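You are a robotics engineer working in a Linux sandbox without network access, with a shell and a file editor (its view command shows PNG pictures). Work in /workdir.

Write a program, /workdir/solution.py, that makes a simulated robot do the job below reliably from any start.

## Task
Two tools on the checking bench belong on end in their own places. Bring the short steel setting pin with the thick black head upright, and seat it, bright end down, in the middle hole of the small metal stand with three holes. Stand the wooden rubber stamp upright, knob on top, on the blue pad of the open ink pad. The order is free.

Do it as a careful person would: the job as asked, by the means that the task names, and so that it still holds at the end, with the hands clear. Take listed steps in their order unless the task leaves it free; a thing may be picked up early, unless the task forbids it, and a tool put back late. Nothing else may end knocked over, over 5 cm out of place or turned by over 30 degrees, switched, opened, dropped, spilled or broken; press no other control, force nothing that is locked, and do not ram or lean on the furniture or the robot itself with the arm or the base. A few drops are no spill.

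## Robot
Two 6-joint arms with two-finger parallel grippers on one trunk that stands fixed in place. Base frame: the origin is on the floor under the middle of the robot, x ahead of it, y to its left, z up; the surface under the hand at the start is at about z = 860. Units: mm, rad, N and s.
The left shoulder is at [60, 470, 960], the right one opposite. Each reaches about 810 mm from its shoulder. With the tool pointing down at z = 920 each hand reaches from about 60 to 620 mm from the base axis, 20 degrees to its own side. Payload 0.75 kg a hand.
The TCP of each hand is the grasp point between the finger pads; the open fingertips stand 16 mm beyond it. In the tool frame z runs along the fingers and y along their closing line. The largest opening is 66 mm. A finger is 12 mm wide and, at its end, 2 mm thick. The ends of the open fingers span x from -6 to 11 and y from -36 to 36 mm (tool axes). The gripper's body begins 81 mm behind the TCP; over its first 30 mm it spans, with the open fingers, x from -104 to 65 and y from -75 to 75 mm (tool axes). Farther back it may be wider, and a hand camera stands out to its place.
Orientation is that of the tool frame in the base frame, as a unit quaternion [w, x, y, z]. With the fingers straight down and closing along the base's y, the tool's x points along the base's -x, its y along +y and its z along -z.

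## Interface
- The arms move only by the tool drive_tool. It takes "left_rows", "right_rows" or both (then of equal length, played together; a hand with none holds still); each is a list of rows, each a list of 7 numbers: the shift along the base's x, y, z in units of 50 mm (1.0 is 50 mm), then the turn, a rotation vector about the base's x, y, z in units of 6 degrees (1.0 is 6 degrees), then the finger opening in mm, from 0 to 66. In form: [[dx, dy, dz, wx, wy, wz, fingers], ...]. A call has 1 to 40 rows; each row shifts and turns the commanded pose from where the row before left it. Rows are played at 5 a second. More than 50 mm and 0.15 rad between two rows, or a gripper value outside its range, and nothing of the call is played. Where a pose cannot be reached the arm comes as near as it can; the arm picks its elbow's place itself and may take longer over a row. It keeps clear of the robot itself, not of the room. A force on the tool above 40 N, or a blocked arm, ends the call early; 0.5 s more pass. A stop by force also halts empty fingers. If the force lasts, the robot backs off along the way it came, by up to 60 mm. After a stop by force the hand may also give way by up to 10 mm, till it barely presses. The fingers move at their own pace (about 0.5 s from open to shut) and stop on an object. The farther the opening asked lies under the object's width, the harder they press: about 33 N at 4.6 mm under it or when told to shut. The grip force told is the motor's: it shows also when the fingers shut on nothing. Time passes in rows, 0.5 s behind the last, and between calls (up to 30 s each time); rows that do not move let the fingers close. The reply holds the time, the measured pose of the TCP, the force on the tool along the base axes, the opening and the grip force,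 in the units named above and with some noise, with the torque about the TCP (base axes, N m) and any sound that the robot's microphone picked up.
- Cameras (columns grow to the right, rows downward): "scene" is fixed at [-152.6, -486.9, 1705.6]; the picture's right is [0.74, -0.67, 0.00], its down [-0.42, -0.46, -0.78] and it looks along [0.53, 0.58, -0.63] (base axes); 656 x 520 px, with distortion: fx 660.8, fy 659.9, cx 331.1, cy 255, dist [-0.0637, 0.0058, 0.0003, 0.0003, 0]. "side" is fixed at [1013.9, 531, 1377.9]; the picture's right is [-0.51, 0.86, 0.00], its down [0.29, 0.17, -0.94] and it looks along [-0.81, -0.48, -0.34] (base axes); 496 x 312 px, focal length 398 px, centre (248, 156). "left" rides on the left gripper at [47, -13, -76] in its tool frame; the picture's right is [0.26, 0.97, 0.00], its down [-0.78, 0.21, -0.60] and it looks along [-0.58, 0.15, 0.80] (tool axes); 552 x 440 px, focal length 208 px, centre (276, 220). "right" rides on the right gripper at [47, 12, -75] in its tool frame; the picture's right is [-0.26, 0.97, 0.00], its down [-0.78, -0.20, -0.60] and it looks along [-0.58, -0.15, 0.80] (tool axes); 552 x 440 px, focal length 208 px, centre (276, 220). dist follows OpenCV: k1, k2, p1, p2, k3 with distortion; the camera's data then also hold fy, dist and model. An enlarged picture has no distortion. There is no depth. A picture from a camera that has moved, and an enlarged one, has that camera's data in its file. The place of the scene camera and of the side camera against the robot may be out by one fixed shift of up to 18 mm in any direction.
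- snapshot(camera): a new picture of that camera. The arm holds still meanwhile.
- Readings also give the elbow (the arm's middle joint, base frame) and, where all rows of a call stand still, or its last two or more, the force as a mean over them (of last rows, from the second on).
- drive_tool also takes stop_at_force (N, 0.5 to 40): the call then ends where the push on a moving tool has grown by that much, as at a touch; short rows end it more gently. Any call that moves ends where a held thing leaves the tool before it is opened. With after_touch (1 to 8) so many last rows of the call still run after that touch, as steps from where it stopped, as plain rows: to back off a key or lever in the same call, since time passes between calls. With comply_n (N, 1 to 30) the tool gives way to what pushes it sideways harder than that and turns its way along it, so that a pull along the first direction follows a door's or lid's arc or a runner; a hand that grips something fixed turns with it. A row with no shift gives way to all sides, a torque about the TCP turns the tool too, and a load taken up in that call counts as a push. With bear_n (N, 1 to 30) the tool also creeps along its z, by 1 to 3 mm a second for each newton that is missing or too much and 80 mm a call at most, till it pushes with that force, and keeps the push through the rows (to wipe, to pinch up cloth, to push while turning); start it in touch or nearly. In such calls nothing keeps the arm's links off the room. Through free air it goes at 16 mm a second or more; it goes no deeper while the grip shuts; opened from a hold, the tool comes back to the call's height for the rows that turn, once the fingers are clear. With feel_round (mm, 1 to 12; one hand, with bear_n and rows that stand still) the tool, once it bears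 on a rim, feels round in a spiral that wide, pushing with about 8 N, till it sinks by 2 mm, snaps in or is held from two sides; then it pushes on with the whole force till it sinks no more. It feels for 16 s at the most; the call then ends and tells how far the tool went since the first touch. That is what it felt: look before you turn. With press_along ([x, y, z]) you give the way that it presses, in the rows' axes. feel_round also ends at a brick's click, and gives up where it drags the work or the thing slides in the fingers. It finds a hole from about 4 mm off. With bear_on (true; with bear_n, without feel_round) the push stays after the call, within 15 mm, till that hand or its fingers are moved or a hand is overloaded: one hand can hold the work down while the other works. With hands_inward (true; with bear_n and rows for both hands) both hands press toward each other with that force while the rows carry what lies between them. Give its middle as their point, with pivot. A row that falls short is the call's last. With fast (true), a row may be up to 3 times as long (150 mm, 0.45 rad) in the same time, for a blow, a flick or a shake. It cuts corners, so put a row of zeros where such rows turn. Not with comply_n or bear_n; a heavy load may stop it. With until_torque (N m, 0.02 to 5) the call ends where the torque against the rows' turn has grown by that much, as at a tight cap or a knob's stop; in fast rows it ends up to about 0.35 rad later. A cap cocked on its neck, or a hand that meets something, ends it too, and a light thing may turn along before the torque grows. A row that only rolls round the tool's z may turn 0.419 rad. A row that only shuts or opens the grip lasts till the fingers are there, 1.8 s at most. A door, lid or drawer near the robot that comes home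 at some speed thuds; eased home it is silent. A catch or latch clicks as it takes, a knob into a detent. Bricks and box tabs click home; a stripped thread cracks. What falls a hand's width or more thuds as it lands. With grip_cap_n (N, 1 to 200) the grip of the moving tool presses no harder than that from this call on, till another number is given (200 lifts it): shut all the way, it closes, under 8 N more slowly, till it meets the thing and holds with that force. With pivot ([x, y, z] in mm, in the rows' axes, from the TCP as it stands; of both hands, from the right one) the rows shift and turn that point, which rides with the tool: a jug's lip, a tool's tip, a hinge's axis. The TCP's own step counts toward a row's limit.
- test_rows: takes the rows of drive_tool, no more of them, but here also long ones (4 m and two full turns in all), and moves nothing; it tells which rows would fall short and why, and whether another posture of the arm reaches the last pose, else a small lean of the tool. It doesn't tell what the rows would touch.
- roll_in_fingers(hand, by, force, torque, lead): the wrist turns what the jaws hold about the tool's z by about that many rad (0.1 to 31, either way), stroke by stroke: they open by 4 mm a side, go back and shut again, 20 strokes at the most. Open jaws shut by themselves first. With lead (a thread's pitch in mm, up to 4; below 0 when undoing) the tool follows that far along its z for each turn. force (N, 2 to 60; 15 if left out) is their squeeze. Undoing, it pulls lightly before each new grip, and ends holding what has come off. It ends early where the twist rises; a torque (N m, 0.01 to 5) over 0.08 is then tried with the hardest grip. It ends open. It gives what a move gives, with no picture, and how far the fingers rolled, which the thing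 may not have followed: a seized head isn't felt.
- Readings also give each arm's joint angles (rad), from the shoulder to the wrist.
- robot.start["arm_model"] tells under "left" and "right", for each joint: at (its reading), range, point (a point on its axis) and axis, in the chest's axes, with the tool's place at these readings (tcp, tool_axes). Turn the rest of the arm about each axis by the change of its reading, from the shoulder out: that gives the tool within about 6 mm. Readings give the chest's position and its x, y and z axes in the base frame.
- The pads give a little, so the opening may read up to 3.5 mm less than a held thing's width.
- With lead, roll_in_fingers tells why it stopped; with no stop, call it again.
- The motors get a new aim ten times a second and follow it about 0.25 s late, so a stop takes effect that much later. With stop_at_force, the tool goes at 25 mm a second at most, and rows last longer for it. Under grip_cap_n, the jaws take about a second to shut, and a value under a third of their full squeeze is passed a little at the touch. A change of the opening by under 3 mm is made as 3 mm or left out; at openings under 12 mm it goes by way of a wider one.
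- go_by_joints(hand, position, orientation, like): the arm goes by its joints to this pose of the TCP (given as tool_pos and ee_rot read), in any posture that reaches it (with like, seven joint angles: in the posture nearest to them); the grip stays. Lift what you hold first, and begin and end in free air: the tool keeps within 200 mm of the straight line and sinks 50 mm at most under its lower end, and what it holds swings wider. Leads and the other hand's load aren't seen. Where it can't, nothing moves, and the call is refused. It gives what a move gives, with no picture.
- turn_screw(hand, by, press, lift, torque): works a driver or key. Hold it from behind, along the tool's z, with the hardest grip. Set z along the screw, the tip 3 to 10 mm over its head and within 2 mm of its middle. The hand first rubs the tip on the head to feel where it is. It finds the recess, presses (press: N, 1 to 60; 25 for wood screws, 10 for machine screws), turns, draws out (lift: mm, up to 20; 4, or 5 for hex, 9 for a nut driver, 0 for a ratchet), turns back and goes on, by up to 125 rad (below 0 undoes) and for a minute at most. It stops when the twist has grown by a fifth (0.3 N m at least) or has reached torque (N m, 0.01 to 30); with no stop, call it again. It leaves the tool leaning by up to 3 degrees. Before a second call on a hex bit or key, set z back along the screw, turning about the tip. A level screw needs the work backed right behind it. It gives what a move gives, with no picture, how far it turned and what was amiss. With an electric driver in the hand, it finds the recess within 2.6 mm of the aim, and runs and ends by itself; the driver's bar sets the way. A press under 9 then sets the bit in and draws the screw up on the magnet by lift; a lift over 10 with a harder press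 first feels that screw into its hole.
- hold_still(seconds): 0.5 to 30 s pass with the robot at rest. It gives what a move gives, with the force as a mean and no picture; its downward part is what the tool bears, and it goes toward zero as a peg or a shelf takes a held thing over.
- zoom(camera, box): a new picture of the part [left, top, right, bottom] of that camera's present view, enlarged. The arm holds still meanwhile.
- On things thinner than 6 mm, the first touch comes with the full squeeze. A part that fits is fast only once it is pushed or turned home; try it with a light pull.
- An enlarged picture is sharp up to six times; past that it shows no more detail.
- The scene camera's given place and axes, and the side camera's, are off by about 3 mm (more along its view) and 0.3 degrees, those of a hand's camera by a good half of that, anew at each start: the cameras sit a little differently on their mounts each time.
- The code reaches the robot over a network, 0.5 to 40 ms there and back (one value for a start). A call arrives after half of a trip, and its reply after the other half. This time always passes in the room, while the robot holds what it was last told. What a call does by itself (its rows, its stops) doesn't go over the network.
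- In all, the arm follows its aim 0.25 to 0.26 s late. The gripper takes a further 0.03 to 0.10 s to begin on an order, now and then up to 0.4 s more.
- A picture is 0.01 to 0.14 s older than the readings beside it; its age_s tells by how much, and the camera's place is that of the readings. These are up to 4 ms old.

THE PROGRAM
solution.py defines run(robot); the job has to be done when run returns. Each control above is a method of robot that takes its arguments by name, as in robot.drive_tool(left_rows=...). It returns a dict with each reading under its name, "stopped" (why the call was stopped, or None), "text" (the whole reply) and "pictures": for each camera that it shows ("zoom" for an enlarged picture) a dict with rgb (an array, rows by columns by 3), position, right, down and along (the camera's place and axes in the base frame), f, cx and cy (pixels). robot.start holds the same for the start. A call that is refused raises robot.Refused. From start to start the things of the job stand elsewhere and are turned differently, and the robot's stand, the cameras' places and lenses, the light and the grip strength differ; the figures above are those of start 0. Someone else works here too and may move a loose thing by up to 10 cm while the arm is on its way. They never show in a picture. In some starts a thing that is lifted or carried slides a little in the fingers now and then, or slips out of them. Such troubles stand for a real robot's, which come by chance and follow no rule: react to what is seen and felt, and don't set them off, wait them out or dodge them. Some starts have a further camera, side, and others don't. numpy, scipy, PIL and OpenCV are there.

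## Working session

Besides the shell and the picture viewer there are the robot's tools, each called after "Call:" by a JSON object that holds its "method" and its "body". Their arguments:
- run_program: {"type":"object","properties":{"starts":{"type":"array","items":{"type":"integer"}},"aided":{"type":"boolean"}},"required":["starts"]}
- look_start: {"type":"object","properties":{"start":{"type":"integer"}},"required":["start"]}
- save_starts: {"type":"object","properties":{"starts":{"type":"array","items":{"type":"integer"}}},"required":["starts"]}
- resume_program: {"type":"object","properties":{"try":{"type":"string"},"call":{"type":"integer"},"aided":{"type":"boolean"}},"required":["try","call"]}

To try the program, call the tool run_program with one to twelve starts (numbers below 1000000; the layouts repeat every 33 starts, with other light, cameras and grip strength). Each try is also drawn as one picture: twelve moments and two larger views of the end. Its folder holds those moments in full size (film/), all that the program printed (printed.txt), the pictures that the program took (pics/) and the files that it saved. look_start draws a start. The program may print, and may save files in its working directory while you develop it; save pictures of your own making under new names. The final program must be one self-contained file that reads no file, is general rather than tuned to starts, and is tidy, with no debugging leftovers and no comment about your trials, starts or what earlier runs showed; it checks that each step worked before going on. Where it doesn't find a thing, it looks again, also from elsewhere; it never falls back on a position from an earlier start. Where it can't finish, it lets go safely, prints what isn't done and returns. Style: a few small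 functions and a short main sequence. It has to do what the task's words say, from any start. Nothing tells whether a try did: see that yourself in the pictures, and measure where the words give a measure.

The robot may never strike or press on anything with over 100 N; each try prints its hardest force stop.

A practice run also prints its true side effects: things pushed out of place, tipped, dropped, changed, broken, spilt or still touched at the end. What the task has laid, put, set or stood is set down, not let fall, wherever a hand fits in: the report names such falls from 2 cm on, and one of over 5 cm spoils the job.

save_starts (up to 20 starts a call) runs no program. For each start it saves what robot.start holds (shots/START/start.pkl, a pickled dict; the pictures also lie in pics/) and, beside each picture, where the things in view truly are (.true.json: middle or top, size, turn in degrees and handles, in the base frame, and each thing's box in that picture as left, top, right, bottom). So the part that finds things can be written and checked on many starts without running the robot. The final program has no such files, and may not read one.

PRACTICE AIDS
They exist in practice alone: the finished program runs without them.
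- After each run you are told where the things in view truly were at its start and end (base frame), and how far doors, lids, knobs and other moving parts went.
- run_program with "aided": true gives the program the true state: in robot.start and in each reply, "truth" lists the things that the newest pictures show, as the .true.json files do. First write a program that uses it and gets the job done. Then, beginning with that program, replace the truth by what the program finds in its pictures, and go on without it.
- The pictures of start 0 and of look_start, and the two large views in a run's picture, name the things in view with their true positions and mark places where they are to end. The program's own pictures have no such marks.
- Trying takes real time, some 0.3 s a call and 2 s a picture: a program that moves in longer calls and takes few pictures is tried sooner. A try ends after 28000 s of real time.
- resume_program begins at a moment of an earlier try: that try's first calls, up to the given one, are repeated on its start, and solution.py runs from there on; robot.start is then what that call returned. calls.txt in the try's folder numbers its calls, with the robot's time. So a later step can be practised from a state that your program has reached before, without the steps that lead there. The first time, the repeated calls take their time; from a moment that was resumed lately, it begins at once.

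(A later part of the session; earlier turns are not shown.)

```bash
cd /workdir; cat src/arm.py
```

```text
# ---------------------------------------------------------------- arms

SHOULDERS = {'left': np.array([60, 470, 960.]), 'right': np.array([60, -470, 960.])}
UPPER_ARM, FOREARM, HAND = np.array([59.5, 0, 300]), 300., 199.8
LOWEST = np.array([-2.3, -1.2, .6, -2.95, .25, -2.95])   # joint angles that plans keep within
HIGHEST = np.array([2.3, 1.18, 2.6, 2.95, 2.1, 2.95])
COMFORT = np.array([.5, .4, .4, .5, .4, .4])             # and how far from these they had better stay
BACKLASH = np.array([1.5, 18, 8, 2, 3, 2]) / 1000        # how far a joint trails its command, either way
HOLD, GRIP = Z * 61, np.array([-1, 0, 6.])               # the point that is held: in the thing, and in the tool
OPEN, EMPTY = 30, 6                                      # how much wider than a thing the fingers open; the gap of empty ones


class Arm:
    """One arm, steered by its joint angles so that their friction can be allowed for."""

    def __init__(self, robot, side):
        self.robot, self.side, self.shoulder = robot, side, SHOULDERS[side]
        self.load = self.held = None  # the thing in the fingers, and its pose in the tool frame
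        self.read(robot.start)
        self.mount = inv(self.pose) @ camera_pose(robot.start['pictures'][side])
        self.command, self.opening = self.q, 66
        self.lead = self.lag = np.zeros(6)  # what the command is ahead by to bear the weight, and the joints behind by friction

    def forward(self, q):
        upper = turn(Z * q[0]) @ turn(Y * q[1])
        fore = upper @ turn(Y * q[2])
        tool = fore @ turn(Z * q[3]) @ turn(Y * q[4]) @ turn(Z * q[5])
        return pose(tool, self.shoulder + apply(upper, UPPER_ARM) + FOREARM * fore[:3, 2] + HAND * tool[:3, 2])

    def joints(self, T):
        """The joint angles for a tool pose, or for an array of them."""
        x, y, z = np.moveaxis(T[..., :3, 3] - HAND * T[..., :3, 2] - self.shoulder, -1, 0)
        span, upper, lean = np.sqrt(x * x + y * y + z * z), norm(UPPER_ARM), np.arctan2(np.hypot(x, y), z)
        rise, sink = (np.arccos(np.clip((a * a + span * span - b * b) / (2 * a * span), -1, 1)) for a, b in ((upper, FOREARM), (FOREARM, upper)))
        swing, shoulder, pitch = np.arctan2(y, x), lean - rise - np.arctan2(UPPER_ARM[0], UPPER_ARM[2]), lean + sink
        fore = Rotation.from_euler('ZY', np.stack([swing, pitch], -1).reshape(-1, 2)).as_matrix().reshape(T[..., :3, :3].shape)
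        W = np.swapaxes(fore, -1, -2) @ T[..., :3, :3]
        return np.stack([swing, shoulder, pitch - shoulder, np.arctan2(W[..., 1, 2], W[..., 0, 2]),
                         np.arccos(np.clip(W[..., 2, 2], -1, 1)), np.arctan2(W[..., 2, 1], -W[..., 2, 0])], -1)

    def strain(self, T):
        """The cost of tool poses: nought if comfortable, infinite beyond the limits or with the hand's body in the bench."""
        q = self.joints(T)
        room = np.minimum(q - LOWEST, HIGHEST - q)
        lowest = (T[..., 2, :3] @ BODY[0].points.T).min(-1) + T[..., 2, 3]
        return np.where((room > 0).all(-1) & (lowest > BENCH - 2), (np.maximum(1 - room / COMFORT, 0) ** 2).sum(-1), np.inf)

    def read(self, reply):
        R = Rotation.from_quat(np.roll(reply[self.side + '_ee_rot'], -1)).as_matrix()
        self.pose, self.gap = pose(R, reply[self.side + '_tool_pos']), reply[self.side + '_finger_gap']
        self.q = self.joints(self.pose)
        if self.load:
            self.load.pose = self.pose @ self.held

    def play(self, commands):
        """Plays a list of commanded joint angles."""
        poses = [self.forward(q) for q in [self.command, *commands]]
        rows = [[*map(float, (B[:3, 3] - A[:3, 3]) / 50), *map(float, turn_between(A, B) / (6 * DEG)), self.opening]
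                for A, B in zip(poses, poses[1:])]
        before = self.q - self.command
        for first in range(0, len(rows), 40):
            reply = self.robot.drive_tool(**{self.side + '_rows': rows[first:first + 40]})
            self.read(reply)
            self.command = commands[:first + 40][-1]
            if reply['stopped'] or abs(self.q - self.command).max() > .2:
                self.command = self.q
                raise Trouble(f'the {self.side} arm stopped short: {reply["stopped"] or "it did not follow"}')
        self.lag = np.clip(self.lag + self.q - self.command - before, -BACKLASH, BACKLASH)

    def follow(self, path, pace=1.):
        """Goes through these joint angles, taking up the backlash wherever a joint turns back."""
        start, here, command, lag, commands = self.pose[:3, 3], self.q, self.command, self.lag, []
        for q in path:
            change = q - here
            slack = (lag + np.sign(change) * BACKLASH) * np.clip(abs(change) / .002, 0, 1)
            way = [self.forward(here + change * i / 8) for i in range(9)]
            effort = max(max(norm(B[:3, 3] - A[:3, 3]) / 25, norm(turn_between(A, B)) / .11) for A, B in zip(way, way[1:]))
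            count = int(np.ceil(max(8 * effort, abs(change).max() / .11, .01) / pace))
            commands += [command + slack + change * i / count for i in range(count + 1)]
            here, command, lag = q, commands[-1], lag - slack
        self.play(commands)
        if norm(self.pose[:3, 3] - start) > norm(way[-1][:3, 3] - start) / 2:
            self.lead = self.command - self.q + self.lag

    def move(self, T, pace=.25):
        q = self.joints(T)
        if (q < LOWEST - (.12, .12, .28, .12, .12, .12)).any() or (q > HIGHEST + .06).any() or abs(q - self.q).max() > 1.2:
            raise Trouble(f'the {self.side} arm cannot reach on from here')
        self.follow([q], pace)

    def ease(self):
        """Takes back what was commanded in vain against an obstacle."""
        self.play([self.q + self.lead])
        self.lag = np.zeros(6)

    def touch_down(self, reach):
        """Sinks in small steps until the load bears on something, and tells whether it did within reach."""
        start, heights = self.pose, [self.pose[2, 3]]
        while heights[-1] > heights[0] - reach and len(heights) < reach:
            self.move(shift(Z * (heights[-1] - 3 - heights[0])) @ start)
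            heights.append(self.pose[2, 3])
            if len(heights) > 3 and heights[-4] - heights[-1] < 3:
                self.ease()
                return True
        return False

    def grip(self, opening):
        self.opening = float(opening)
        self.play([self.command] * 3)
```

```bash
cd /workdir; cat src/cell.py
```

```text
# ---------------------------------------------------------------- the work cell

def tool_pose(place, heading, lean):
    """A tool at this place that leans away from straight down toward the heading, with its camera behind."""
    return shift(place) @ turn(Z * heading * DEG) @ turn(Y * (180 - lean) * DEG)


def known_things(besides):
    return [thing for thing in THINGS if thing.pose is not None and thing is not besides]


class Cell:
    """The arms, the cameras and what is known of the bench."""

    def __init__(self, robot):
        self.robot = robot
        self.arms = {side: Arm(robot, side) for side in SHOULDERS}
        self.rail = None  # the x of the rail's front edge

    def nearest_arm(self, place):
        return min(self.arms.values(), key=lambda arm: norm(arm.shoulder - place))

    def loaded_arm(self):
        return next((arm for arm in self.arms.values() if arm.load), None)

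    # ---- looking

    def picture(self, camera, places=None, radius=0):
        """A new picture, enlarged round the places if any are given and in view."""
        lens, arm, box = self.robot.start['pictures'][camera], self.arms.get(camera), None
        if places is not None:
            T = arm.pose @ arm.mount if arm else camera_pose(lens)
            lens = {**lens, 'right': T[:3, 0], 'down': T[:3, 1], 'along': T[:3, 2], 'position': T[:3, 3]}
            size = np.array(lens['rgb'].shape[1::-1])
            uv = project(lens, [place + radius * way for place in places for way in [*T[:3, :3].T, *-T[:3, :3].T]]).clip(0, size)
            half = size * np.clip((np.ptp(uv, axis=0) / size).max(), 1 / 6, 1) / 2
            centre = np.clip((uv.min(0) + uv.max(0)) / 2, half, size - half)
            box = [int(v) for v in (*(centre - half), *(centre + half))]
        reply = self.robot.zoom(camera=camera, box=box) if box else self.robot.snapshot(camera=camera)
        pic = reply['pictures']['zoom' if box else camera]
        return {**pic, 'screens': [(fingers(arm.gap), camera_pose(pic) @ inv(arm.mount), True)] if arm else []}

    def screened(self, pic, thing):
        """The picture with the rails and the other things as further screens, which may hide some of the thing."""
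        others = [(other.parts, other.pose, False) for other in known_things(thing)]
        return {**pic, 'screens': pic['screens'] + others + [(rails(self.rail), np.eye(4), False)]}

    def out_of_sight(self, pic, thing):
        return View(self.screened(pic, thing), thing.centre(), thing.radius, 1).outline(thing, thing.pose, 3)[3].mean() < .3

    def examine(self, camera, thing, spot):
        """The quality and the pose of the best fit of a thing that lies anyhow at this spot."""
        pic = self.picture(camera, [spot], 1.15 * thing.radius + 25)
        guesses = [thing.resting(R, spot) for R in thing.rests + thing.leans]
        quality, T = locate(self.screened(pic, thing), thing, guesses, 30, firmness(15, 10 if thing.leans else 3))
        centre, height = thing.centre(T), thing.height(T)
        if camera not in self.arms:  # from afar, the bench tells the distance better than the size does
            ray = centre - pic['position']
            return quality, shift(-ray * height / ray[2]) @ T
        if quality > SURE_FIT[thing] - .08 and apply(T, thing.points)[:, 0].max() > self.rail - 40:
            self.rail = rail_edge(pic, np.array([self.rail, centre[1], RAIL_LIP + min(height, 15)]), 26, 80, .6) or self.rail
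        return quality, T

    def search(self, camera, things, likely=()):
        """Looks for things at the likely places and then all over the view. Those not found have no pose after."""
        pic = self.picture(camera)
        if camera == 'scene' or not self.rail:
            self.rail = rail_edge(pic, np.array([530, 0, RAIL_LIP]), 130, 350, 0) or self.rail
        for thing in things if self.rail else ():
            best = GOOD_FIT[thing], None
            for spot in [*likely, *spots(pic, thing, self.rail, 5)]:
                best = max(best, self.examine(camera, thing, spot), key=first)
                if best[0] > SURE_FIT[thing]:
                    break
            thing.pose = best[1]

    def find(self, *things):
        """Finds things that have no pose: with the fixed cameras, then with the hands' cameras from several places."""
        fixed = [(camera, None) for camera in ('scene', 'side') if camera in self.robot.start['pictures']]
        for camera, y in fixed + [('right', -130), ('left', 130), ('right', -330), ('left', 330), ('right', 0), (None, None)]:
            missing = [thing for thing in things if thing.pose is None]
            if not missing:
                return
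            if camera is None:
                raise Trouble('cannot see the ' + ' or the '.join(thing.name for thing in missing))
            if y is None:
                self.park()
            else:
                self.look_at(self.arms[camera], np.array([400, y, BENCH + 80]))
            self.search(camera, missing)

    def inspect(self, thing, arm=None, like=None):
        """Finds out how a thing lies with a close look, following it if it has moved. Gives the arm that looked."""
        for _ in range(4):
            self.find(thing)
            place = thing.centre()
            eye = arm or self.nearest_arm(place)
            self.look_at(eye, place, like)
            self.search(eye.side, [thing], [place])
            if thing.pose is not None and norm(thing.centre() - place) < 50:
                return eye
        raise Trouble(f'the {thing.name} is not where it seemed to be')

    def track(self, pic, thing, span, degrees=4):
        """Updates the pose of a thing that is known to within span mm, and tells whether it was seen there."""
        ray = unit(thing.centre() - pic['position'])
        guesses = [shift(ray * depth * span) @ thing.pose for depth in (0, -.4, .4)]
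        quality, T = locate(self.screened(pic, thing), thing, guesses, span, firmness(span / 2, degrees))
        if quality > GOOD_FIT[thing]:
            thing.pose = T
        return quality > GOOD_FIT[thing]

    def track_load(self, arm, pic=None):
        """Updates how the load sits in the fingers, where it may have slid or swung, and tells whether it showed."""
        thing = arm.load
        if arm.gap < EMPTY:
            raise Trouble(f'the {thing.name} has left the fingers')
        pic = pic or self.picture(arm.side, [thing.centre()], thing.radius + 20)
        tool = camera_pose(pic) @ inv(arm.mount)
        swings = [Y * angle for angle in (0, -10, 10, -20, 20, -32, 32, -45, 45)]
        swings += [12 * X, -12 * X, 12 * Z, -12 * Z] if thing is STAMP else []
        guesses = [tool @ turn(swing * DEG, GRIP) @ arm.held for swing in swings]
        quality, T = locate(self.screened(pic, thing), thing, guesses, 15, firmness((6, 3, 6), 10, tool))
        if quality > GOOD_FIT[thing]:
            arm.held, thing.pose = inv(tool) @ T, T
        return quality > GOOD_FIT[thing]

    # ---- moving

    def clearance(self, T, gap, skip=None, held=None):
        """How near the hand in this pose comes to anything but skip; skip moves along with it if it is held."""
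        moving = [(part, T) for part in fingers(gap) + BODY] + ([] if held is None else [(skip.hull, T @ held)])
        fixed = [(thing.hull, thing.pose) for thing in known_things(skip)]
        marks = [apply(place, part.points) for part, place in fixed]
        if self.rail:
            fixed += [(part, np.eye(4)) for part in rails(self.rail)]
            marks += [[(self.rail + x, T[1, 3] + y, z) for y in range(-200, 200, 10)] for x, z in ((0, RAIL_TOP), (128, BENCH + 104))]
        corners = np.vstack([apply(place, part.points) for part, place in moving])
        gaps = [part.distance(apply(inv(place), corners)).min() for part, place in fixed]
        gaps += [part.distance(apply(inv(place), np.vstack(marks))).min() for part, place in moving if marks]
        return min([corners[:, 2].min() - BENCH] + gaps)

    def crowding(self, T, gap, skip=None):
        """The cost of how little room the hand has in this pose and on its way there."""
        room = min(self.clearance(T @ shift(-Z * back), gap, skip) for back in (0, 30))
        return max(1 - room / 8, 0) ** 2 if room > -12 else np.inf

    def cheapest(self, arm, poses, costs):
        """Which of these tool poses costs least, counting the arm's strain, its way there and the room that it has."""
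        costs = costs + arm.strain(poses) + abs(arm.joints(poses) - arm.q).sum(1) / 20
        cost, i = min((costs[i] + self.crowding(poses[i], 66, arm.load), i) for i in np.argsort(costs)[:25])
        if not np.isfinite(cost):
            raise Trouble(f'the {arm.side} arm has no way to get there')
        return i

    def swing(self, arm, q):
        """Goes to these joint angles on as low a way as is clear."""
        for lift in (0, .04, .08, .14, .22, .32):
            start, end = arm.q - lift * np.eye(6)[1], q - lift * np.eye(6)[1]
            room = [self.clearance(arm.forward(start + share * (end - start)), arm.gap, arm.load, arm.held) for share in np.linspace(0, 1, 16)]
            if min(room) > (20 if lift else min(20, room[0] - 1, room[-1] - 1)):
                break
        arm.follow([start, end, q] if lift else [q])

    def park(self, besides=None):
        for arm in self.arms.values():
            q = arm.joints(tool_pose((300, arm.shoulder[1], BENCH + 290), 0, 0))
            if arm is not besides and not arm.load and abs(arm.q - q).max() > .2:
                self.swing(arm, q)

    def travel(self, arm, T):
        self.park(besides=arm)
        self.swing(arm, arm.joints(T))

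    def look_at(self, arm, place, like=None):
        """Brings the hand to where its camera sees the place well, past the stamp if it holds that."""
        like = tool_pose(place, 0, 10) if like is None else like
        ways = [(tool_pose(place, heading, lean) @ shift((-10, aside, -back)), back / 100)
                for heading in range(0, 360, 15) for lean in (0, 10, 20, 30, 40) for back in (140, 200)
                for aside in ((-125, 125) if arm.load is STAMP else (0,))]
        costs = np.array([cost + norm(turn_between(like, T)) for T, cost in ways])
        poses = np.array([T for T, _ in ways])
        self.travel(arm, poses[self.cheapest(arm, poses, costs)])
```

```bash
cd /workdir; cat src/jobs.py; cat src/dev.py
```

```text
# ---------------------------------------------------------------- planning

DETOUR = 3.5  # the cost of a direct move from which it may pay to set the thing down on the way


def grasps(start):
    """Tool poses in the frame of a thing that lies so, their slants, and their costs.

    The slant is positive where the camera is on the side of the thing's foot, and so can watch it.
    """
    slants = np.array([0, 15, 30, 40, 48, 55, 62, 70, 80, 90, 105, 120, -30, -55, -75, -90, -105])
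    headings, slants = (grid.ravel() for grid in np.meshgrid(range(0, 360, 15), slants))
    poses = np.array([tool_pose(HOLD, *way) @ shift(-GRIP) for way in zip(headings, slants)])
    slope = abs((start @ poses)[:, 2, 1])  # the fingers should close on a level line
    return poses, slants, abs(slants) / 100 + (slants < 0) * .5 + (slope / .3) ** 2


def pad_places(rail):
    """For each way round, the stamp's pose in the pad's frame that is furthest from the rim and the rail, and its cost."""
    offsets = np.array([(x, y, PAD_TOP) for x in range(-40, 41) for y in range(-20, 21)])
    places, costs = [], []
    for R in round_of(10):
        to_rim = (np.array(PAD_SIZE) / 2 - abs(offsets[:, :2]) - abs(R[:2, :2]) @ RUBBER_SIZE / 2).min(1)
        to_rail = rail - apply(PAD.pose, offsets)[:, 0] - abs((PAD.pose @ R)[0, :2]) @ BLOCK_SIZE / 2
        margin = np.minimum(to_rim, to_rail - 4) + 3 * np.minimum(to_rim - 1, 0) - .05 * norm(offsets[:, :2], axis=1)
        places.append(shift(offsets[margin.argmax()]) @ R)
        costs.append(max(1 - margin.max() / 16, 0) ** 2 * 2)
    return np.array(places), np.where(np.array(costs) < min(costs) + .8, costs, np.inf)


def final_places(cell, thing):
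    """The poses in which the thing may end, and their costs."""
    places, costs = (shift(Z * HOLE_BOTTOM) @ round_of(15), np.zeros(24)) if thing is PIN else pad_places(cell.rail)
    return TARGET[thing].pose @ places, costs


def spare_places(cell, thing):
    """Poses on free parts of the bench, costed by how well the arm nearest to the target could take the thing from there."""
    shoulder, places, costs = cell.nearest_arm(TARGET[thing].centre()).shoulder, [], []
    for xy in np.array([(cell.rail - x, y) for x in (145, 185, 225) for y in range(-350, 351, 50)]):
        if all(norm(other.centre()[:2] - xy) > other.radius + 85 for other in known_things(thing)):
            back = shoulder[:2] - xy
            places += [thing.resting(R, xy) for R in thing.rests]
            costs += [3 * max(1 - R[:, 2] @ (*unit(back), 1, 0), 0) + ((norm(back) - 470) / 120) ** 2 for R in thing.rests]
    best, rolls = np.argsort(costs)[:len(costs) // 3], round_of(15 if thing is PIN else 180)
    return (np.array(places)[best, None] @ rolls).reshape(-1, 4, 4), np.repeat(np.array(costs)[best], len(rolls))


def easiest_move(cell, thing, goals, goal_costs, slants=(-120, 120)):
    """The cost, the arm and the grasp of the easiest way to move the thing to one of the goals."""
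    height = thing.height(thing.pose)
    start = shift(-Z * height * (height < 12)) @ thing.pose
    poses, slant, costs = grasps(start)
    costs = np.where((slants[0] <= slant) & (slant <= slants[1]), costs, np.inf)
    options = []
    for arm in cell.arms.values():
        taking = costs + np.maximum(*(arm.strain(start @ poses @ shift(-Z * back)) for back in (0, 45)))
        for i in np.argsort(taking)[:40]:
            cost = taking[i] + cell.crowding(start @ poses[i], thing.width + OPEN, thing)
            putting = goal_costs + arm.strain(goals @ poses[i]) if cost < np.inf else []
            options += [(cost + putting[k], arm, poses[i], goals[k]) for k in np.argsort(putting)[:3]]
    options = [(cost + cell.crowding(goal @ grasp, 66, thing), arm, grasp) for cost, arm, grasp, goal in sorted(options, key=first)[:30]]
    return min(options, key=first, default=(np.inf, None, None))


def plan(cell, thing):
    """The arm and the grasp for the next move, and whether this is to the thing's place rather than to a spare one."""
    places, costs = final_places(cell, thing)
    slants = (50, 62) if thing is PIN else (0, 80) if costs.min() < .2 else (0, 55)  # those that keep a narrow place in view
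    cost, arm, grasp = easiest_move(cell, thing, places, costs - costs.min(), slants)
    if cost > DETOUR:
        spare_cost, *way = easiest_move(cell, thing, *spare_places(cell, thing))
        if spare_cost + DETOUR / 2 < min(cost, 4 * DETOUR):
            return *way, False
    if cost > 3 * DETOUR:
        thing.pose = None
        raise Trouble(f'no hand can take the {thing.name} as it seems to lie')
    return arm, grasp, True


# ---------------------------------------------------------------- handling

def pick(cell, thing, arm, grasp):
    """Closes in on the thing under the hand's camera, grips it and lifts it clear."""
    arm.grip(thing.width + OPEN)
    cell.travel(arm, thing.pose @ grasp @ shift(-Z * 55))
    for back, span in ((25, 25), (8, 15), (0, 10), (0, 10), (0, 10), (0, 10), (None, 10)):
        expected, pic = thing.pose, cell.picture(arm.side, [thing.centre()], thing.radius + span)
        if not cell.track(pic, thing, span) or norm(turn_between(expected, thing.pose)) > 20 * DEG:
            raise Trouble(f'the {thing.name} is no longer where it was')
        if back is None or norm((apply(inv(arm.pose) @ thing.pose, HOLD) - GRIP) / (2.5, 3, 3)) < 1:
            break
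        arm.move(thing.pose @ grasp @ shift(-Z * back))
    held = inv(arm.pose) @ thing.pose
    arm.grip(0)
    if abs(arm.gap - thing.width) > 5:
        raise Trouble(f'the fingers missed the {thing.name}')
    arm.load, arm.held = thing, shift(-Y * apply(held, HOLD)[1]) @ held
    points = apply(thing.pose, thing.points)
    away = -X * np.clip(points[:, 0].max() + 25 - cell.rail, 0, 80)
    if (points[points[:, 2] < RAIL_LOW, 0] > cell.rail - 12).any():
        arm.move(shift(away + 6 * Z) @ arm.pose)
        away = 0
    arm.move(shift(away + 45 * Z) @ arm.pose)
    cell.track_load(arm)


def release(arm):
    """Opens the fingers and draws them back along their length."""
    arm.load = arm.held = None
    arm.grip(66)
    arm.move(shift(10 * Z) @ arm.pose @ shift(-Z * 55))


def best_place(cell, arm):
    """The final pose of the load that suits the way it is held."""
    places, costs = final_places(cell, arm.load)
    poses = places @ inv(arm.held)
    if arm.load is PIN:  # the hand should not look along the row of holes
        costs = costs + .5 * (poses[:, :3, 0] @ STAND.pose[:3, 0]) ** 2 + .5 * (poses[:, :3, 2] @ STAND.pose[:3, 0]) ** 2
    return places[cell.cheapest(arm, poses, costs)]


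def bring_over(cell, arm, height):
    """Carries the load to a height over its place, with a look at the target on the way. Gives the place on the target."""
    target = TARGET[arm.load]
    cell.inspect(target, arm, like=best_place(cell, arm) @ inv(arm.held))
    cell.track_load(arm)
    place = best_place(cell, arm)
    cell.travel(arm, shift(Z * height) @ place @ inv(arm.held))
    return inv(target.pose) @ place


def sight(cell, arm, place, span):
    """Looks at the load and its target, and gives where its foot is from its place."""
    thing, target = arm.load, TARGET[arm.load]
    pic = cell.picture(arm.side, [thing.centre(), target.centre()], 60)
    if not cell.track_load(arm, pic) and thing is PIN:
        raise Trouble(f'lost sight of the {thing.name}')
    if not cell.track(pic, target, span, 1.5) and not cell.out_of_sight(pic, target):
        raise Trouble(f'the {target.name} is no longer where it was')
    return (inv(target.pose) @ thing.pose)[:3, 3] - place[:3, 3]


def hover(arm, place, height):
    arm.move(TARGET[arm.load].pose @ shift(Z * height) @ place @ inv(arm.held), pace=.15)


def sink_into_hole(cell, arm, place):
    """Lowers the pin step by step, steering its tip over the hole or sliding it off the rim. Tells whether it went in."""
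    heights = []
    while len(heights) < 6 or heights[-6] - heights[-1] > 1.5:
        offset = sight(cell, arm, place, 6 if heights else 15)
        heights.append(offset[2] - (HOLE_TOP - HOLE_BOTTOM))
        if heights[-1] < -5:
            return norm(offset[:2]) < 6
        if abs(heights[-1]) < 1.5:
            hover(arm, shift(-offset * (.5, .5, 0)) @ place, offset[2] - 1.2)
        else:
            hover(arm, place, offset[2] - max(heights[-1] / 2, 3.5))
    arm.ease()
    return False


def insert_pin(cell, arm):
    place = bring_over(cell, arm, HOLE_TOP + 12)
    for _ in range(4):
        if sink_into_hole(cell, arm, place):
            hover(arm, place, 6)
            if arm.touch_down(15) and sight(cell, arm, place, 6)[2] < 8:
                return release(arm)
        hover(arm, place, HOLE_TOP)
    raise Trouble('the pin does not go into the hole')


def set_stamp(cell, arm):
    place = bring_over(cell, arm, 45)
    for slack in (-3, -1.5, 0):
        for height in (25, 12):
            sight(cell, arm, place, 12)
            hover(arm, place, height)
        landed = arm.touch_down(32)
        height = sight(cell, arm, place, 6)[2]
        if landed and height < 12 and in_place(STAMP, slack):
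            return release(arm)
        hover(arm, place, max(height, 10) + 25)
    raise Trouble('the stamp does not come to stand on the pad')


def set_aside(cell, arm):
    """Sets the load down on the bench, where it can be taken afresh."""
    places, costs = spare_places(cell, arm.load)
    place = places[cell.cheapest(arm, places @ inv(arm.held), costs)]
    cell.travel(arm, shift(Z * 35) @ place @ inv(arm.held))
    cell.track_load(arm)
    arm.move(shift(Z * 14) @ place @ inv(arm.held))
    arm.touch_down(40)
    release(arm)


def recover(cell, arm):
    """Gets a hand clear after trouble, keeping hold of a load that is still there."""
    if arm.load:
        arm.grip(0)
        if arm.gap > EMPTY:
            return arm.move(shift(Z * np.clip(60 - arm.load.height(arm.load.pose), 0, 40)) @ arm.pose)
        arm.load.pose = arm.load.resting(arm.load.rests[0], arm.load.centre())
        arm.load = arm.held = None
    if arm.pose[2, 3] < BENCH + 110:
        release(arm)


# ---------------------------------------------------------------- the job

def in_place(thing, slack=0):
    """Whether the thing stands where it belongs, going by the latest poses."""
    T = inv(TARGET[thing].pose) @ thing.pose
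    if thing is PIN:
        return T[2, 2] > np.cos(12 * DEG) and norm(T[:2, 3]) < 8 + slack and T[2, 3] < HOLE_BOTTOM + 8 + slack
    rubber = apply(T, slab((*RUBBER_SIZE, 0)))
    return T[2, 2] > np.cos(10 * DEG) and (abs(rubber[:, :2]) < np.array(PAD_SIZE) / 2 + 2.5 + slack).all()


def confirmed(cell, camera, thing):
    """Whether one picture shows the thing in its place on the target, as far as that is not hidden by it."""
    target = TARGET[thing]
    if thing.pose is None or target.pose is None or not in_place(thing, slack=25):
        return False
    pic = cell.picture(camera, [thing.centre(), target.centre()], 85)
    for one, other in ((target, thing), (thing, target)):
        before = one.centre()
        if cell.track(pic, one, 30):
            other.pose = shift(one.centre() - before) @ other.pose
            return (cell.track(pic, other, 20) or other is target and cell.out_of_sight(pic, target)) and in_place(thing)
    return False


def attempt(cell, thing, regrasp):
    """One go at bringing the thing to its place; tells whether it is seen there afterwards."""
    arm = cell.loaded_arm()
    if arm and (regrasp or arm.load is not thing):
        return set_aside(cell, arm)
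    if not arm:
        cell.find(thing, TARGET[thing])
        if confirmed(cell, cell.inspect(thing).side, thing):
            return True
        arm, grasp, direct = plan(cell, thing)
        pick(cell, thing, arm, grasp)
        if not direct:
            return set_aside(cell, arm)
    (insert_pin if thing is PIN else set_stamp)(cell, arm)
    cell.look_at(arm, TARGET[thing].centre() + 25 * Z, like=arm.pose)
    return confirmed(cell, arm.side, thing)


def guarded(step, cell, *arguments):
    """Runs a step and gives its result; after trouble it gets the hands clear and gives None."""
    try:
        return step(cell, *arguments)
    except (Trouble, cell.robot.Refused) as trouble:
        print(trouble)
        for arm in cell.arms.values() if step is not recover else ():
            guarded(recover, cell, arm)


def do_job(cell, thing):
    """Keeps at it till the thing is in its place, with a new grasp if the same one has failed twice."""
    failures = 0
    for _ in range(8):
        if guarded(attempt, cell, thing, failures > 1):
            return True
        failures = failures + 1 if cell.loaded_arm() else 0
    for _ in range(3):
        if cell.loaded_arm():
            guarded(set_aside, cell, cell.loaded_arm())
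    return False


def run(robot):
    cell = Cell(robot)
    guarded(Cell.search, cell, 'scene', THINGS)
    for thing in (PIN, STAMP):
        do_job(cell, thing)
    for thing in (PIN, STAMP):
        guarded(Cell.park, cell)
        if not (guarded(confirmed, cell, 'scene', thing) or do_job(cell, thing)):
            print(f'not done: the {thing.name} is not in its place')
    guarded(Cell.park, cell)

# ================================================================ development wrapper
import pickle, traceback, time as _time
np.set_printoptions(suppress=True, precision=1, linewidth=200)
_LOG, _FITS, _TRUTH, _NOW = open('log.txt', 'w'), [], {}, [0, 0]
def _say(*a):
    print(f'[{_NOW[1]:3d} {_NOW[0]:5.1f}]', *a, file=_LOG, flush=True)
_print = print
def print(*a, **k):
    if 'file' not in k: _say('PRINT', *a)
    _print(*a, **k)
class _Spy:
    def __init__(s, robot): s.r = robot; s.start = robot.start; s.Refused = robot.Refused
    def __getattr__(s, name):
        f = getattr(s.r, name)
        def call(**k):
            r = f(**k); _NOW[1] += 1; _NOW[0] = r.get('t', _NOW[0])
            for t in r.get('truth') or []:
                if not (t['name'] == 'ink pad' and 'top' not in t): _TRUTH[t['name']] = t
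            if r.get('stopped'): _say('STOPPED', r['stopped'], '|', r['text'][:400])
            s.last = r
            return r
        return call
_locate = locate
def locate(pic, thing, guesses, span, firm):
    t0 = _time.time(); q, T = _locate(pic, thing, guesses, span, firm)
    who = traceback.extract_stack(limit=2)[0].name
    t = _TRUTH.get(thing.name); d = ''
    if t: d = f"true {t.get('centre', t.get('top'))} tilt {t.get('tilt')} yaw {t.get('yaw')}"
    _say(f'  fit#{len(_FITS)} {who} {thing.name[-5:]} q={q:.2f} c={thing.centre(T)} tilt {np.arccos(np.clip(T[2,2],-1,1))/DEG:.0f} moved {thing.centre(T)-thing.centre(guesses[0])} {norm(turn_between(guesses[0],T))/DEG:.0f}deg', d)
    p = {k: v for k, v in pic.items() if k not in ('rgb', 'screens')}
    _FITS.append(dict(pic=p, png=cv2.imencode('.png', pic['rgb'])[1], screens=[([x.points for x in a], b, c) for a, b, c in pic['screens']],
                      thing=thing.name, guesses=np.array(guesses), span=span, firm=firm, q=q, T=T, who=who, truth=dict(_TRUTH), call=_NOW[1]))
    return q, T
def _wrap(cls, name, report):
    f = getattr(cls, name) if cls else globals()[name]
    def g(*a, **k):
        r = f(*a, **k); _say(report(r, *a, **k)); return r
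    setattr(cls, name, g) if cls else globals().__setitem__(name, g)
_wrap(Arm, 'move', lambda r, s, T, *a, **k: f'move {s.side} to {T[:3,3]} err {s.pose[:3,3]-T[:3,3]} {norm(turn_between(T,s.pose))/DEG:.1f}deg F {np.array(s.robot.last[s.side+"_force"])} gap {s.gap} dev {((s.q-s.command)*1000).round()}')
_wrap(Arm, 'grip', lambda r, s, o, **k: f'grip {s.side} {o} -> {s.gap}')
_wrap(Cell, 'swing', lambda r, c, s, q: f'swing {s.side} to {s.forward(q)[:3,3]} z {(100*s.forward(q)[:3,2]).round()} q {q} err {s.pose[:3,3]-s.forward(q)[:3,3]} rail {c.rail} dev {((s.q-s.command)*1000).round()}')
_wrap(None, 'sight', lambda r, *x, **k: f'SIGHT {r}')
_wrap(None, 'rail_edge', lambda r, *x, **k: f'RAIL {r}')
_PLAYS = []
_play = Arm.play
def _p(s, c):
    q0, c0 = s.q, s.command
    _play(s, c); _PLAYS.append((s.side, q0, c0, np.array(c), s.q, bool(s.load)))
Arm.play = _p
_wrap(None, 'confirmed', lambda r, c, cam, t: f'CONFIRMED {cam} {t.name} {r}')
_wrap(None, 'plan', lambda r, *a, **k: f'PLAN {r[0].side} {round(np.arccos(-r[1][2,2])/DEG)} direct {r[2]}')
_wrap(None, 'easiest_move', lambda r, *a, **k: f'COST {r[0]:.1f}')
_wrap(Arm, 'touch_down', lambda r, *a, **k: f'TOUCH {r}')
_wrap(Arm, 'ease', lambda r, *a, **k: f'EASE')
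_wrap(Cell, 'track_load', lambda r, c, arm, *a, **k: f'HELD {r} {apply(arm.held, HOLD)} axis {(100*arm.held[:3,2]).round()} gap {arm.gap}')
_run = run
def run(robot):
    try:
        _run(_Spy(robot))
    except Exception:
        _say(traceback.format_exc()); _print(traceback.format_exc()[-600:])
    finally:
        pickle.dump(_FITS, open('fits.pkl', 'wb')); pickle.dump(_PLAYS, open('plays.pkl', 'wb'))
```

```bash
cd /workdir; cat lg.sh sheet.py ed.py; ls runs | tail -30; ./lg.sh 020_start30 170 | grep -v "^\[.*  fit#" | head -150
```

```text
#!/bin/bash
# compact log
sed -E 's/ +/ /g; s/\[ /[/g; s/ \]/]/g; s/\.0([],])/\1/g; s/np\.(True|False)_/\1/; s/array//; s/ gap [0-9.]+ dev/ dev/; s/ rail / r/; s/(left|right) to //; s/ moved [^d]*deg//' runs/$1/log.txt | cut -c1-${2:-170}
from dv import *
NAMED={t.name:t for t in THINGS}
def fits(run):
    F=pickle.load(open(f'/workdir/runs/{run}/fits.pkl','rb'))
    for f in F:
        f['pic']['rgb']=cv2.imdecode(f['png'],1); f['pic']['screens']=[([Part(x) for x in a],b,c) for a,b,c in f['screens']]; f['thing']=NAMED[f['thing']]
    return F
if __name__=='__main__':
    F=fits(sys.argv[1]); sel=eval(sys.argv[2]) if len(sys.argv)>2 else range(len(F))
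    sel=[i for i in sel if i<len(F)]
    cols=8 if len(sel)>20 else 5 if len(sel)>8 else 4
    tile([overlay(F[i]['pic'],F[i]['thing'],F[i]['T'],f"{i} {F[i]['who']} {F[i]['q']:.2f}",size=1600//cols) for i in sel],'v/a.jpg',cols)
def sub(f,a,b):
    f='/workdir/src/'+f+'.py'; s=open(f).read(); assert s.count(a)==1,(f,a,s.count(a)); open(f,'w').write(s.replace(a,b))
def between(f,a,b,new):
    f='/workdir/src/'+f+'.py'; s=open(f).read(); assert s.count(a)==1,(f,a,s.count(a)); i=s.index(a); j=s.index(b,i+1) if b else len(s); open(f,'w').write(s[:i]+new+s[j:])
003_start0
004_start0
005_start0
006_start0
007_start0
007_start2
008_start0
008_start2
009_start2
010_start2
011_start2
012_start2
013_start2
014_start2
015_start2
016_start2
017_start2
017_start3
018_start12
018_start15
018_start30
018_start9
019_start12
020_start12
020_start17
020_start26
020_start30
020_start4
020_start9
[1 0] RAIL 519.0
[2 0] fit#0 examine g pin q=0.60 c=[488.6 -62.5 875.] tilt 91 true [484, -69, 871] tilt 90 yaw -89.0
[3 0] fit#1 examine stamp q=0.52 c=[497. 92.9 884.] tilt 49 true [485, 77, 895] tilt 50 yaw -72.0
[4 0] fit#2 examine stand q=0.60 c=[434.4 -212.5 879.8] tilt 1 true [430, -220, 879] tilt 0 yaw -90.0
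[5 0] fit#3 examine k pad q=0.53 c=[525.3 174.2 870.1] tilt 2 true [522, 168, 874] tilt None yaw -167.0
[6 8.4] swing [451.7 -61.1 1006.5] z [34. -0. -94.] q [0.9 0.6 0.9 -0.3 1.4 0.9] err [-1.4 -1.6 -12.7] r519.0 dev [2. -8. 31. -8. -3. 1.]
[8 8.4] fit#4 examine g pin q=0.74 c=[487.8 -61.5 871.9] tilt 92 true [484, -69, 871] tilt 90 yaw -89.0
[8 8.4] RAIL 517.0
[8 8.4] CONFIRMED right setting pin False
[8 8.4] COST 1.0
[8 8.4] PLAN right 55 direct True
[9 10.6] grip right 52 -> 52.0
[10 17.4] swing [431.7 -61.1 920.9] z [60. -0. -80.] q [1. 0.5 1.4 -0.7 1. -1.8] err [1.4 0.9 -8.1] r517.0 dev [-8. 42. -12. 32. 14. -22.]
[11 17.4] fit#5 track g pin q=0.66 c=[482.6 -57.9 873.7] tilt 90 true [484, -69, 871] tilt 90 yaw -89.0
[12 18.9] move [444.9 -58.5 899.3] err [-3. 0.9 2.2] 0.8deg F [-2.4 -2. 4.8] dev [3. 1. -9. 26. 22. -22.]
[13 18.9] fit#6 track g pin q=0.69 c=[482. -57.9 872.9] tilt 91 true [484, -69, 871] tilt 90 yaw -89.0
[14 20.6] move [454.2 -58.4 884.7] err [0.8 -0.3 0.6] 0.5deg F [-11.7 -15.8 2.4] dev [2. -0. 5. 29. 20. -31.]
[15 20.6] fit#7 track g pin q=0.67 c=[481.1 -58.5 874.1] tilt 92 true [484, -69, 871] tilt 90 yaw -89.0
[16 22] move [457.8 -59. 878.7] err [0.5 0.8 0.6] 0.4deg F [1.4 5.5 9.4] dev [-0. -1. -11. 29. 16. -34.]
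[17 22] fit#8 track g pin q=0.68 c=[480.9 -57.7 873.6] tilt 92 true [484, -69, 871] tilt 90 yaw -89.0
[18 23.6] grip right 0 -> 20.9
[19 25.4] move [428.6 -57.7 885.1] err [1.7 -2.3 -5.9] 0.9deg F [12.6 15.8 -5.5] dev [-7. 45. -15. 34. 9. -35.]
[20 27.7] move [430.3 -60. 924.2] err [-1.6 -0.5 -3.2] 0.4deg F [0.8 -0.8 -11.3] dev [-3. 48. 8. 21. 9. -17.]
[21 27.7] fit#9 track_load g pin q=0.67 c=[451. -60.3 915.9] tilt 92 true [454, -70, 912] tilt 89 yaw -89.0
[21 27.7] HELD True [-2. 0.1 5.7] axis [-82. -1. -57.] gap 20.9
[22 35.2] swing [354.9 -191.2 993.5] z [62. -17. -77.] q [1.1 0.1 1.9 -0.8 1.1 1.6] err [0.5 1.8 6.6] r517.0 dev [5. 37. -5. -4. 6. -2.]
[24 35.2] fit#10 examine stand q=0.66 c=[434.4 -206.1 883.] tilt 3 true [430, -220, 879] tilt 0 yaw -90.0
[25 35.2] fit#11 track_load g pin q=0.55 c=[356.3 -189.4 977.2] tilt 13 true [356, -200, 974] tilt 14 yaw 64.0
[25 35.2] HELD True [-2.1 0.1 5.9] axis [-82. -1. -58.] gap 20.9
[26 38.2] swing [426.2 -207.7 988.3] z [84. -0. -54.] q [0.9 0.1 2.1 -1.3 0.8 1.8] err [-1.8 -0.6 1.7] r517.0 dev [5. 2. -5. 12. 11. -13.]
[27 38.2] fit#12 track_load g pin q=0.67 c=[431.7 -207.3 968.5] tilt 3 true [434, -221, 965] tilt 2 yaw 76.0
[27 38.2] HELD True [-2.1 0.2 5.8] axis [-82. -0. -57.] gap 20.9
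[27 38.2] fit#13 track stand q=0.50 c=[429.6 -203.5 880.8] tilt 2 true [430, -220, 879] tilt 0 yaw -90.0
[27 38.2] SIGHT [-1.1 -3.9 54.3]
[28 40.8] move [422.6 -206.1 976.4] err [-0.1 -0.8 0.8] 0.7deg F [-1.4 2.8 5.1] dev [6. -2. 1. -11. 10. 11.]
[29 40.8] fit#14 track_load g pin q=0.63 c=[429.3 -206.1 955.2] tilt 2 true [433, -219, 953] tilt 1 yaw 77.0
[29 40.8] HELD True [-2.1 0.2 5.8] axis [-82. -0. -57.] gap 20.9
[29 40.8] fit#15 track stand q=0.66 c=[427.6 -203.4 881.4] tilt 2 true [430, -220, 879] tilt 0 yaw -90.0
[29 40.8] SIGHT [0. -2.4 40.3]
[30 42.4] move [421.2 -207.3 970.1] err [-1.8 -1.2 -2.9] 0.5deg F [-0.5 2.5 5.7] dev [8. -1. -2. -3. 14. 6.]
[31 42.4] fit#16 track_load g pin q=0.67 c=[425.9 -207.2 945.6] tilt 2 true [429, -221, 943] tilt 0 yaw 78.0
[31 42.4] HELD True [-2.2 0.1 5.9] axis [-82. -1. -57.] gap 20.9
[31 42.4] fit#17 track stand q=0.68 c=[427. -203.6 881.7] tilt 3 true [430, -220, 879] tilt 0 yaw -90.0
[31 42.4] SIGHT [-1. 0.9 30.5]
[32 44.5] move [420.2 -207.5 964.2] err [-1.2 -1.5 -1.6] 0.5deg F [-2.4 1.9 8.2] dev [9. -2. -0. -10. 17. 8.]
[33 44.5] fit#18 track_load g pin q=0.68 c=[425.8 -207.9 940.9] tilt 2 true [429, -221, 938] tilt 1 yaw 79.0
[33 44.5] HELD True [-2.2 0.2 5.9] axis [-82. -0. -57.] gap 20.9
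[33 44.5] fit#19 track stand q=0.70 c=[426.9 -203.9 881.5] tilt 3 true [430, -220, 879] tilt 0 yaw -90.0
[33 44.5] SIGHT [-1.6 0.6 26.]
[34 46.1] move [420.3 -207.1 961.8] err [-0.6 -1.1 -2.5] 0.6deg F [-8. -7.9 0.7] dev [7. -1. 11. 1. 13. -4.]
[35 46.1] fit#20 track_load g pin q=0.61 c=[426.3 -207. 937.8] tilt 2 true [430, -220, 935] tilt 0 yaw 79.0
[35 46.1] HELD True [-2.2 0.2 5.8] axis [-82. -0. -57.] gap 20.9
[35 46.1] fit#21 track stand q=0.70 c=[426.7 -203.9 881.4] tilt 3 true [430, -220, 879] tilt 0 yaw -90.0
[35 46.1] SIGHT [-0.6 0.1 23.]
[36 48] move [420. -207.7 956.3] err [-0.1 -0.3 -2.2] 0.3deg F [0.7 1.9 4.9] dev [4. -1. -1. -5. 7. 4.]
[37 48] fit#22 track_load g pin q=0.59 c=[427.4 -206.8 932.8] tilt 4 true [430, -220, 930] tilt 1 yaw 79.0
[37 48] HELD True [-2.3 0.3 5.5] axis [-78. 1. -62.] gap 20.9
[37 48] fit#23 track stand q=0.70 c=[426.7 -204. 880.8] tilt 3 true [430, -220, 879] tilt 0 yaw -90.0
[37 48] SIGHT [-0.6 -3.4 18.6]
[38 50] move [420.3 -207.3 942.2] err [0.3 -0.9 -1.] 0.2deg F [-8.7 -10.5 -0.3] dev [6. -1. 15. -16. 13. 15.]
[39 51] move [420.6 -208.2 938.2] err [0.1 -0.4 -0.6] 0.4deg F [2.1 1.9 5.5] dev [6. -0. -4. -3. 17. 4.]
[40 51.9] move [420.6 -208.2 934.6] err [0.5 0.7 2.] 0.3deg F [0.5 2.7 8.9] dev [6. -5. -10. 8. 19. -13.]
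[41 52.8] move [420.6 -208.2 933.6] err [0.7 0.6 2.8] 0.5deg F [-0.2 3.6 10.6] dev [4. -10. -11. 3. 15. -17.]
[42 53.7] move [420.6 -208.2 933.4] err [0.6 0.6 2.8] 0.6deg F [2.4 -0.2 12.8] dev [4. -15. -9. -10. 11. -8.]
[43 54.5] EASE
[43 54.5] TOUCH True
[44 54.5] fit#24 track_load g pin q=0.56 c=[427.1 -206.3 914.3] tilt 4 true [431, -220, 913] tilt 2 yaw 79.0
[44 54.5] HELD True [-2.1 0.2 5.7] axis [-82. -0. -57.] gap 20.9
[44 54.5] fit#25 track stand q=0.71 c=[425.5 -204.7 880.6] tilt 3 true [429, -220, 879] tilt 0 yaw -90.0
[44 54.5] SIGHT [0.7 -0.2 0.2]
[45 56.6] grip right 66 -> 66.0
[46 59.5] move [377.1 -210.4 979.1] err [-0.5 -0.4 -0.7] 0.4deg F [9.1 11.6 -3.3] dev [3. 28. 1. -19. 5. 14.]
[47 61.4] swing [343.2 -204.7 1019.3] z [64. -0. -77.] q [1. -0.1 2. -0.7 1. 1.4] err [-0.7 -0.4 -1.] r517.0 dev [0. 27. 14. -13. -2. 3.]
[48 61.4] fit#26 track stand q=0.66 c=[432.5 -205.5 884.7] tilt 3 true [429, -220, 879] tilt 0 yaw -90.0
[48 61.4] fit#27 track g pin q=0.55 c=[433.4 -206.1 916.6] tilt 3 true [430, -219, 912] tilt 0 yaw 79.0
[48 61.4] CONFIRMED right setting pin True
[49 66.7] swing [300. -470. 1150.] z [0. 0. -100.] q [0. -0.3 1.6 0. 1.9 0.] err [0.7 3. 4.5] r517.0 dev [9. 24. 4. -8. -7. 7.]
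[50 72.2] swing [452.9 86.1 1030.7] z [34. -0. -94.] q [-0.9 0.5 0.9 0.3 1.4 -0.9] err [0.2 0.1 -12.4] r517.0 dev [0. -5. 26. 3. -8. 1.]
[52 72.2] fit#28 examine stamp q=0.47 c=[499.8 84.8 898.8] tilt 45 true [485, 77, 895] tilt 50 yaw -72.0
[52 72.2] RAIL 532.0
[52 72.2] CONFIRMED left rubber stamp False
[52 72.2] COST 0.9
[52 72.2] PLAN left 55 direct True
[53 75.2] grip left 62 -> 62.1
[54 76.6] swing [502.8 93.4 973.8] z [19. -9. -98.] q [-0.7 0.7 0.8 0.1 1.4 -0.8] err [-1.4 -2.3 -7.9] r532.0 dev [-9. -2. 22. 15. -5. -9.]
[55 76.6] fit#29 track stamp q=0.55 c=[494.2 83.6 887.8] tilt 47 true [485, 77, 895] tilt 50 yaw -72.0
[56 78.7] move [504. 88.8 933.3] err [-0.6 0.7 -10.4] 1.0deg F [-16.1 12.7 -2.9] dev [-7. -4. 17. 10. -7. -9.]
[57 78.7] fit#30 track stamp q=0.55 c=[490. 80. 887.2] tilt 47 true [485, 77, 895] tilt 50 yaw -72.0
[58 80] move [502.9 83.9 915.8] err [0.4 3. -10.] 1.4deg F [-5.5 5.8 2.1] dev [-1. 1. 6. 10. 6. -10.]
[59 80] fit#31 track stamp q=0.55 c=[489.1 77.9 888.3] tilt 47 true [485, 77, 895] tilt 50 yaw -72.0
[60 81.3] move [503.1 81.2 909.] err [0.3 -0.7 -6.1] 0.4deg F [19.7 -17.6 2.6] dev [-0. 29. 5. 8. 1. -5.]
[61 81.3] fit#32 track stamp q=0.54 c=[488.8 77.4 888.7] tilt 47 true [485, 77, 895] tilt 50 yaw -72.0
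[62 82.6] move [502.9 80.7 909.4] err [-0.6 -0.1 -6.9] 0.4deg F [24.8 -22.6 1.3] dev [-2. 37. 14. 11. -7. -5.]
[63 82.6] fit#33 track stamp q=0.55 c=[488.6 77.6 888.8] tilt 47 true [485, 77, 895] tilt 50 yaw -72.0
[64 84.1] move [502.7 80.8 909.5] err [-1.2 -0.2 -3.1] 0.5deg F [2.1 -3.3 -6.9] dev [-5. 44. 17. 13. -1. -10.]
[65 84.1] fit#34 track stamp q=0.55 c=[489.3 77.5 889.4] tilt 47 true [485, 77, 895] tilt 50 yaw -72.0
[66 85.2] move [503.3 80.8 910.1] err [-0.1 -1.4 0.9] 0.3deg F [-2.7 3.3 -8.5] dev [-8. 44. 19. 15. -3. -10.]
[67 85.2] fit#35 track stamp q=0.55 c=[489.4 78.3 888.6] tilt 47 true [485, 77, 895] tilt 50 yaw -72.0
[68 86.8] grip left 0 -> 29.9
[69 89.2] move [489.4 79.3 957.5] err [1.6 1.3 0.7] 0.2deg F [-2.5 3.1 -9.4] dev [0. 49. 9. 5. 3. -1.]
[70 89.2] fit#36 track_load stamp q=0.58 c=[476.4 78. 934.8] tilt 47 true [471, 77, 942] tilt 50 yaw -75.0
[70 89.2] HELD True [-0.3 0.5 8.6] axis [-82. -4. -58.] gap 29.9
[71 91.5] swing [443.4 49.9 982.9] z [64. -0. -77.] q [-1. 0.5 1.3 0.7 1.1 -1.3] err [-0. -1.6 5.5] r532.0 dev [1. 45. -9. -8. 9. 4.]
[73 91.5] fit#37 examine k pad q=0.38 c=[540.8 162.3 886.] tilt 3 true [522, 168, 874] tilt None yaw -167.0
[73 91.5] RAIL 539.0
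[74 91.5] fit#38 examine k pad q=0.33 c=[559.4 174.4 870.] tilt 3 true [522, 168, 874] tilt None yaw -167.0
[75 91.5] fit#39 track_load stamp q=0.48 c=[442.5 49.4 962.2] tilt 14 true [437, 56, 954] tilt 18 yaw -74.0
[75 91.5] HELD True [-0.1 0.4 7.5] axis [-81. -4. -59.] gap 29.9
[76 95.6] swing [508.6 155.2 1003.8] z [79. -7. -61.] q [-0.8 0.3 1.7 1. 0.7 -1.3] err [-1.8 -0.4 3.9] r539.0 dev [-3. 37. -2. -5. 2. -1.]
[77 95.6] fit#40 track_load stamp q=0.32 c=[513.2 155.4 981.1] tilt 3 true [509, 169, 973] tilt 5 yaw -77.0
[77 95.6] HELD True [-0.7 0.7 8.9] axis [-82. -3. -57.] gap 29.9
[77 95.6] fit#41 track k pad q=0.00 c=[540.2 165.3 885.8] tilt 3 true [522, 168, 874] tilt None yaw -167.0
[77 95.6] SIGHT [-2.4 1.6 48.7]
[78 98.7] move [507.5 154. 984.] err [-0.8 1.8 5.] 0.6deg F [3. -2.8 5.5] dev [0. -1. -1. 1. 6. -1.]
[79 98.7] fit#42 track_load stamp q=0.31 c=[513.6 156.4 962.3] tilt 3 true [510, 172, 953] tilt 4 yaw -77.0
[79 98.7] HELD True [-0.8 0.7 9.] axis [-82. -3. -57.] gap 29.9
[79 98.7] fit#43 track k pad q=0.00 c=[541.7 162.9 879.8] tilt 3 true [522, 168, 874] tilt None yaw -167.0
[79 98.7] SIGHT [-0.6 1.7 29.9]
[80 101] move [507.1 154.5 971.] err [-0.2 0.7 9.3] 1.4deg F [0.1 -1.9 12.9] dev [1. -20. -2. 15. 4. 5.]
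[81 101.9] move [506.9 155.2 977.3] err [0.1 -0.6 2.8] 0.9deg F [2.5 -3.9 16.4] dev [-1. -25. -6. 30. 5. -0.]
[82 102.8] move [506.9 155.2 977.1] err [0.1 -0.7 3.] 0.9deg F [-8.5 6.4 11.2] dev [-4. -29. 8. 46. 2. -4.]
[83 103.8] move [506.9 155.2 977.1] err [-0.5 -1.6 1.7] 0.4deg F [-8.4 8.1 12.8] dev [-5. -31. 4. 35. 1. 3.]
[84 104.5] EASE
[84 104.5] TOUCH True
[85 104.5] fit#44 track_load stamp q=0.30 c=[514.6 155. 952.7] tilt 5 true [511, 171, 944] tilt 1 yaw -77.0
[85 104.5] HELD True [-1.5 0.6 8.7] axis [-80. -8. -60.] gap 29.9
[85 104.5] fit#45 track k pad q=0.00 c=[539.3 160.4 880.] tilt 3 true [522, 168, 874] tilt None yaw -167.0
[85 104.5] SIGHT [2.5 1. 20.4]
[86 108.7] move [507.8 153.3 1004.] err [-2.7 0.9 -22.5] 2.8deg F [-1.5 0.4 -8.] dev [-5. 35. 18. 8. 2. -4.]
[87 108.7] fit#46 track_load stamp q=0.39 c=[512. 155.5 955.3] tilt 4 true [508, 168, 948] tilt 3 yaw -76.0
[87 108.7] HELD True [-1.5 0.5 8.4] axis [-76. -9. -64.] gap 29.7
[87 108.7] fit#47 track k pad q=0.00 c=[541.2 164.7 879.5] tilt 3 true [522, 168, 874] tilt None yaw -167.0
[87 108.7] SIGHT [-1.9 1.5 22.9]
[88 110.8] move [507.9 154.3 983.8] err [-0.6 -0.4 0.6] 0.7deg F [-2.5 0.7 -7.4] dev [-9. 36. 17. 22. 11. -26.]
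[89 110.8] fit#48 track_load stamp q=0.38 c=[514. 154.8 958.1] tilt 3 true [510, 167, 951] tilt 4 yaw -76.0
[89 110.8] HELD True [-1.4 0.6 8.4] axis [-76. -9. -64.] gap 29.7
[89 110.8] fit#49 track k pad q=0.00 c=[539.5 165.1 877.9] tilt 3 true [522, 168, 874] tilt None yaw -167.0
[89 110.8] SIGHT [-0.6 -0.2 25.7]
[90 113] move [507.6 154.8 970.8] err [1.6 -0.9 7.1] 1.1deg F [3.7 -6.5 11.2] dev [-6. -10. -1. 21. 0. -12.]
[91 114] move [509.2 153.9 974.9] err [0.4 0. 3.2] 0.2deg F [0.5 -3.7 10.8] dev [-7. -14. -6. 14. 12. -6.]
[92 114.9] move [509.2 153.9 975.1] err [1.3 -0.4 3.1] 0.8deg F [1.5 -3.1 13.3] dev [-7. -16. -8. 28. 10. -8.]
[93 115.9] move [509.2 153.9 975.2] err [-0.1 -2. 0.9] 0.6deg F [1.1 -4. 11.4] dev [-8. -17. -9. 23. -2. -3.]
[94 116.6] EASE
[94 116.6] TOUCH True
[95 116.6] fit#50 track_load stamp q=0.39 c=[515.7 153. 950.4] tilt 6 true [512, 166, 944] tilt 0 yaw -78.0
[95 116.6] HELD True [-2.2 0.4 7.6] axis [-74. -16. -65.] gap 29.2
[95 116.6] fit#51 track k pad q=0.11 c=[540.7 161.2 885.6] tilt 3 true [522, 168, 874] tilt None yaw -167.0
[95 116.6] PRINT the ink pad is no longer where it was
[96 118.6] grip left 0 -> 29.2
[97 119.8] move [508.3 151.2 987.2] err [-1.3 2.8 -11.4] 1.4deg F [-1.5 2. -9.5] dev [-5. 32. 19. 12. -4. -12.]
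```

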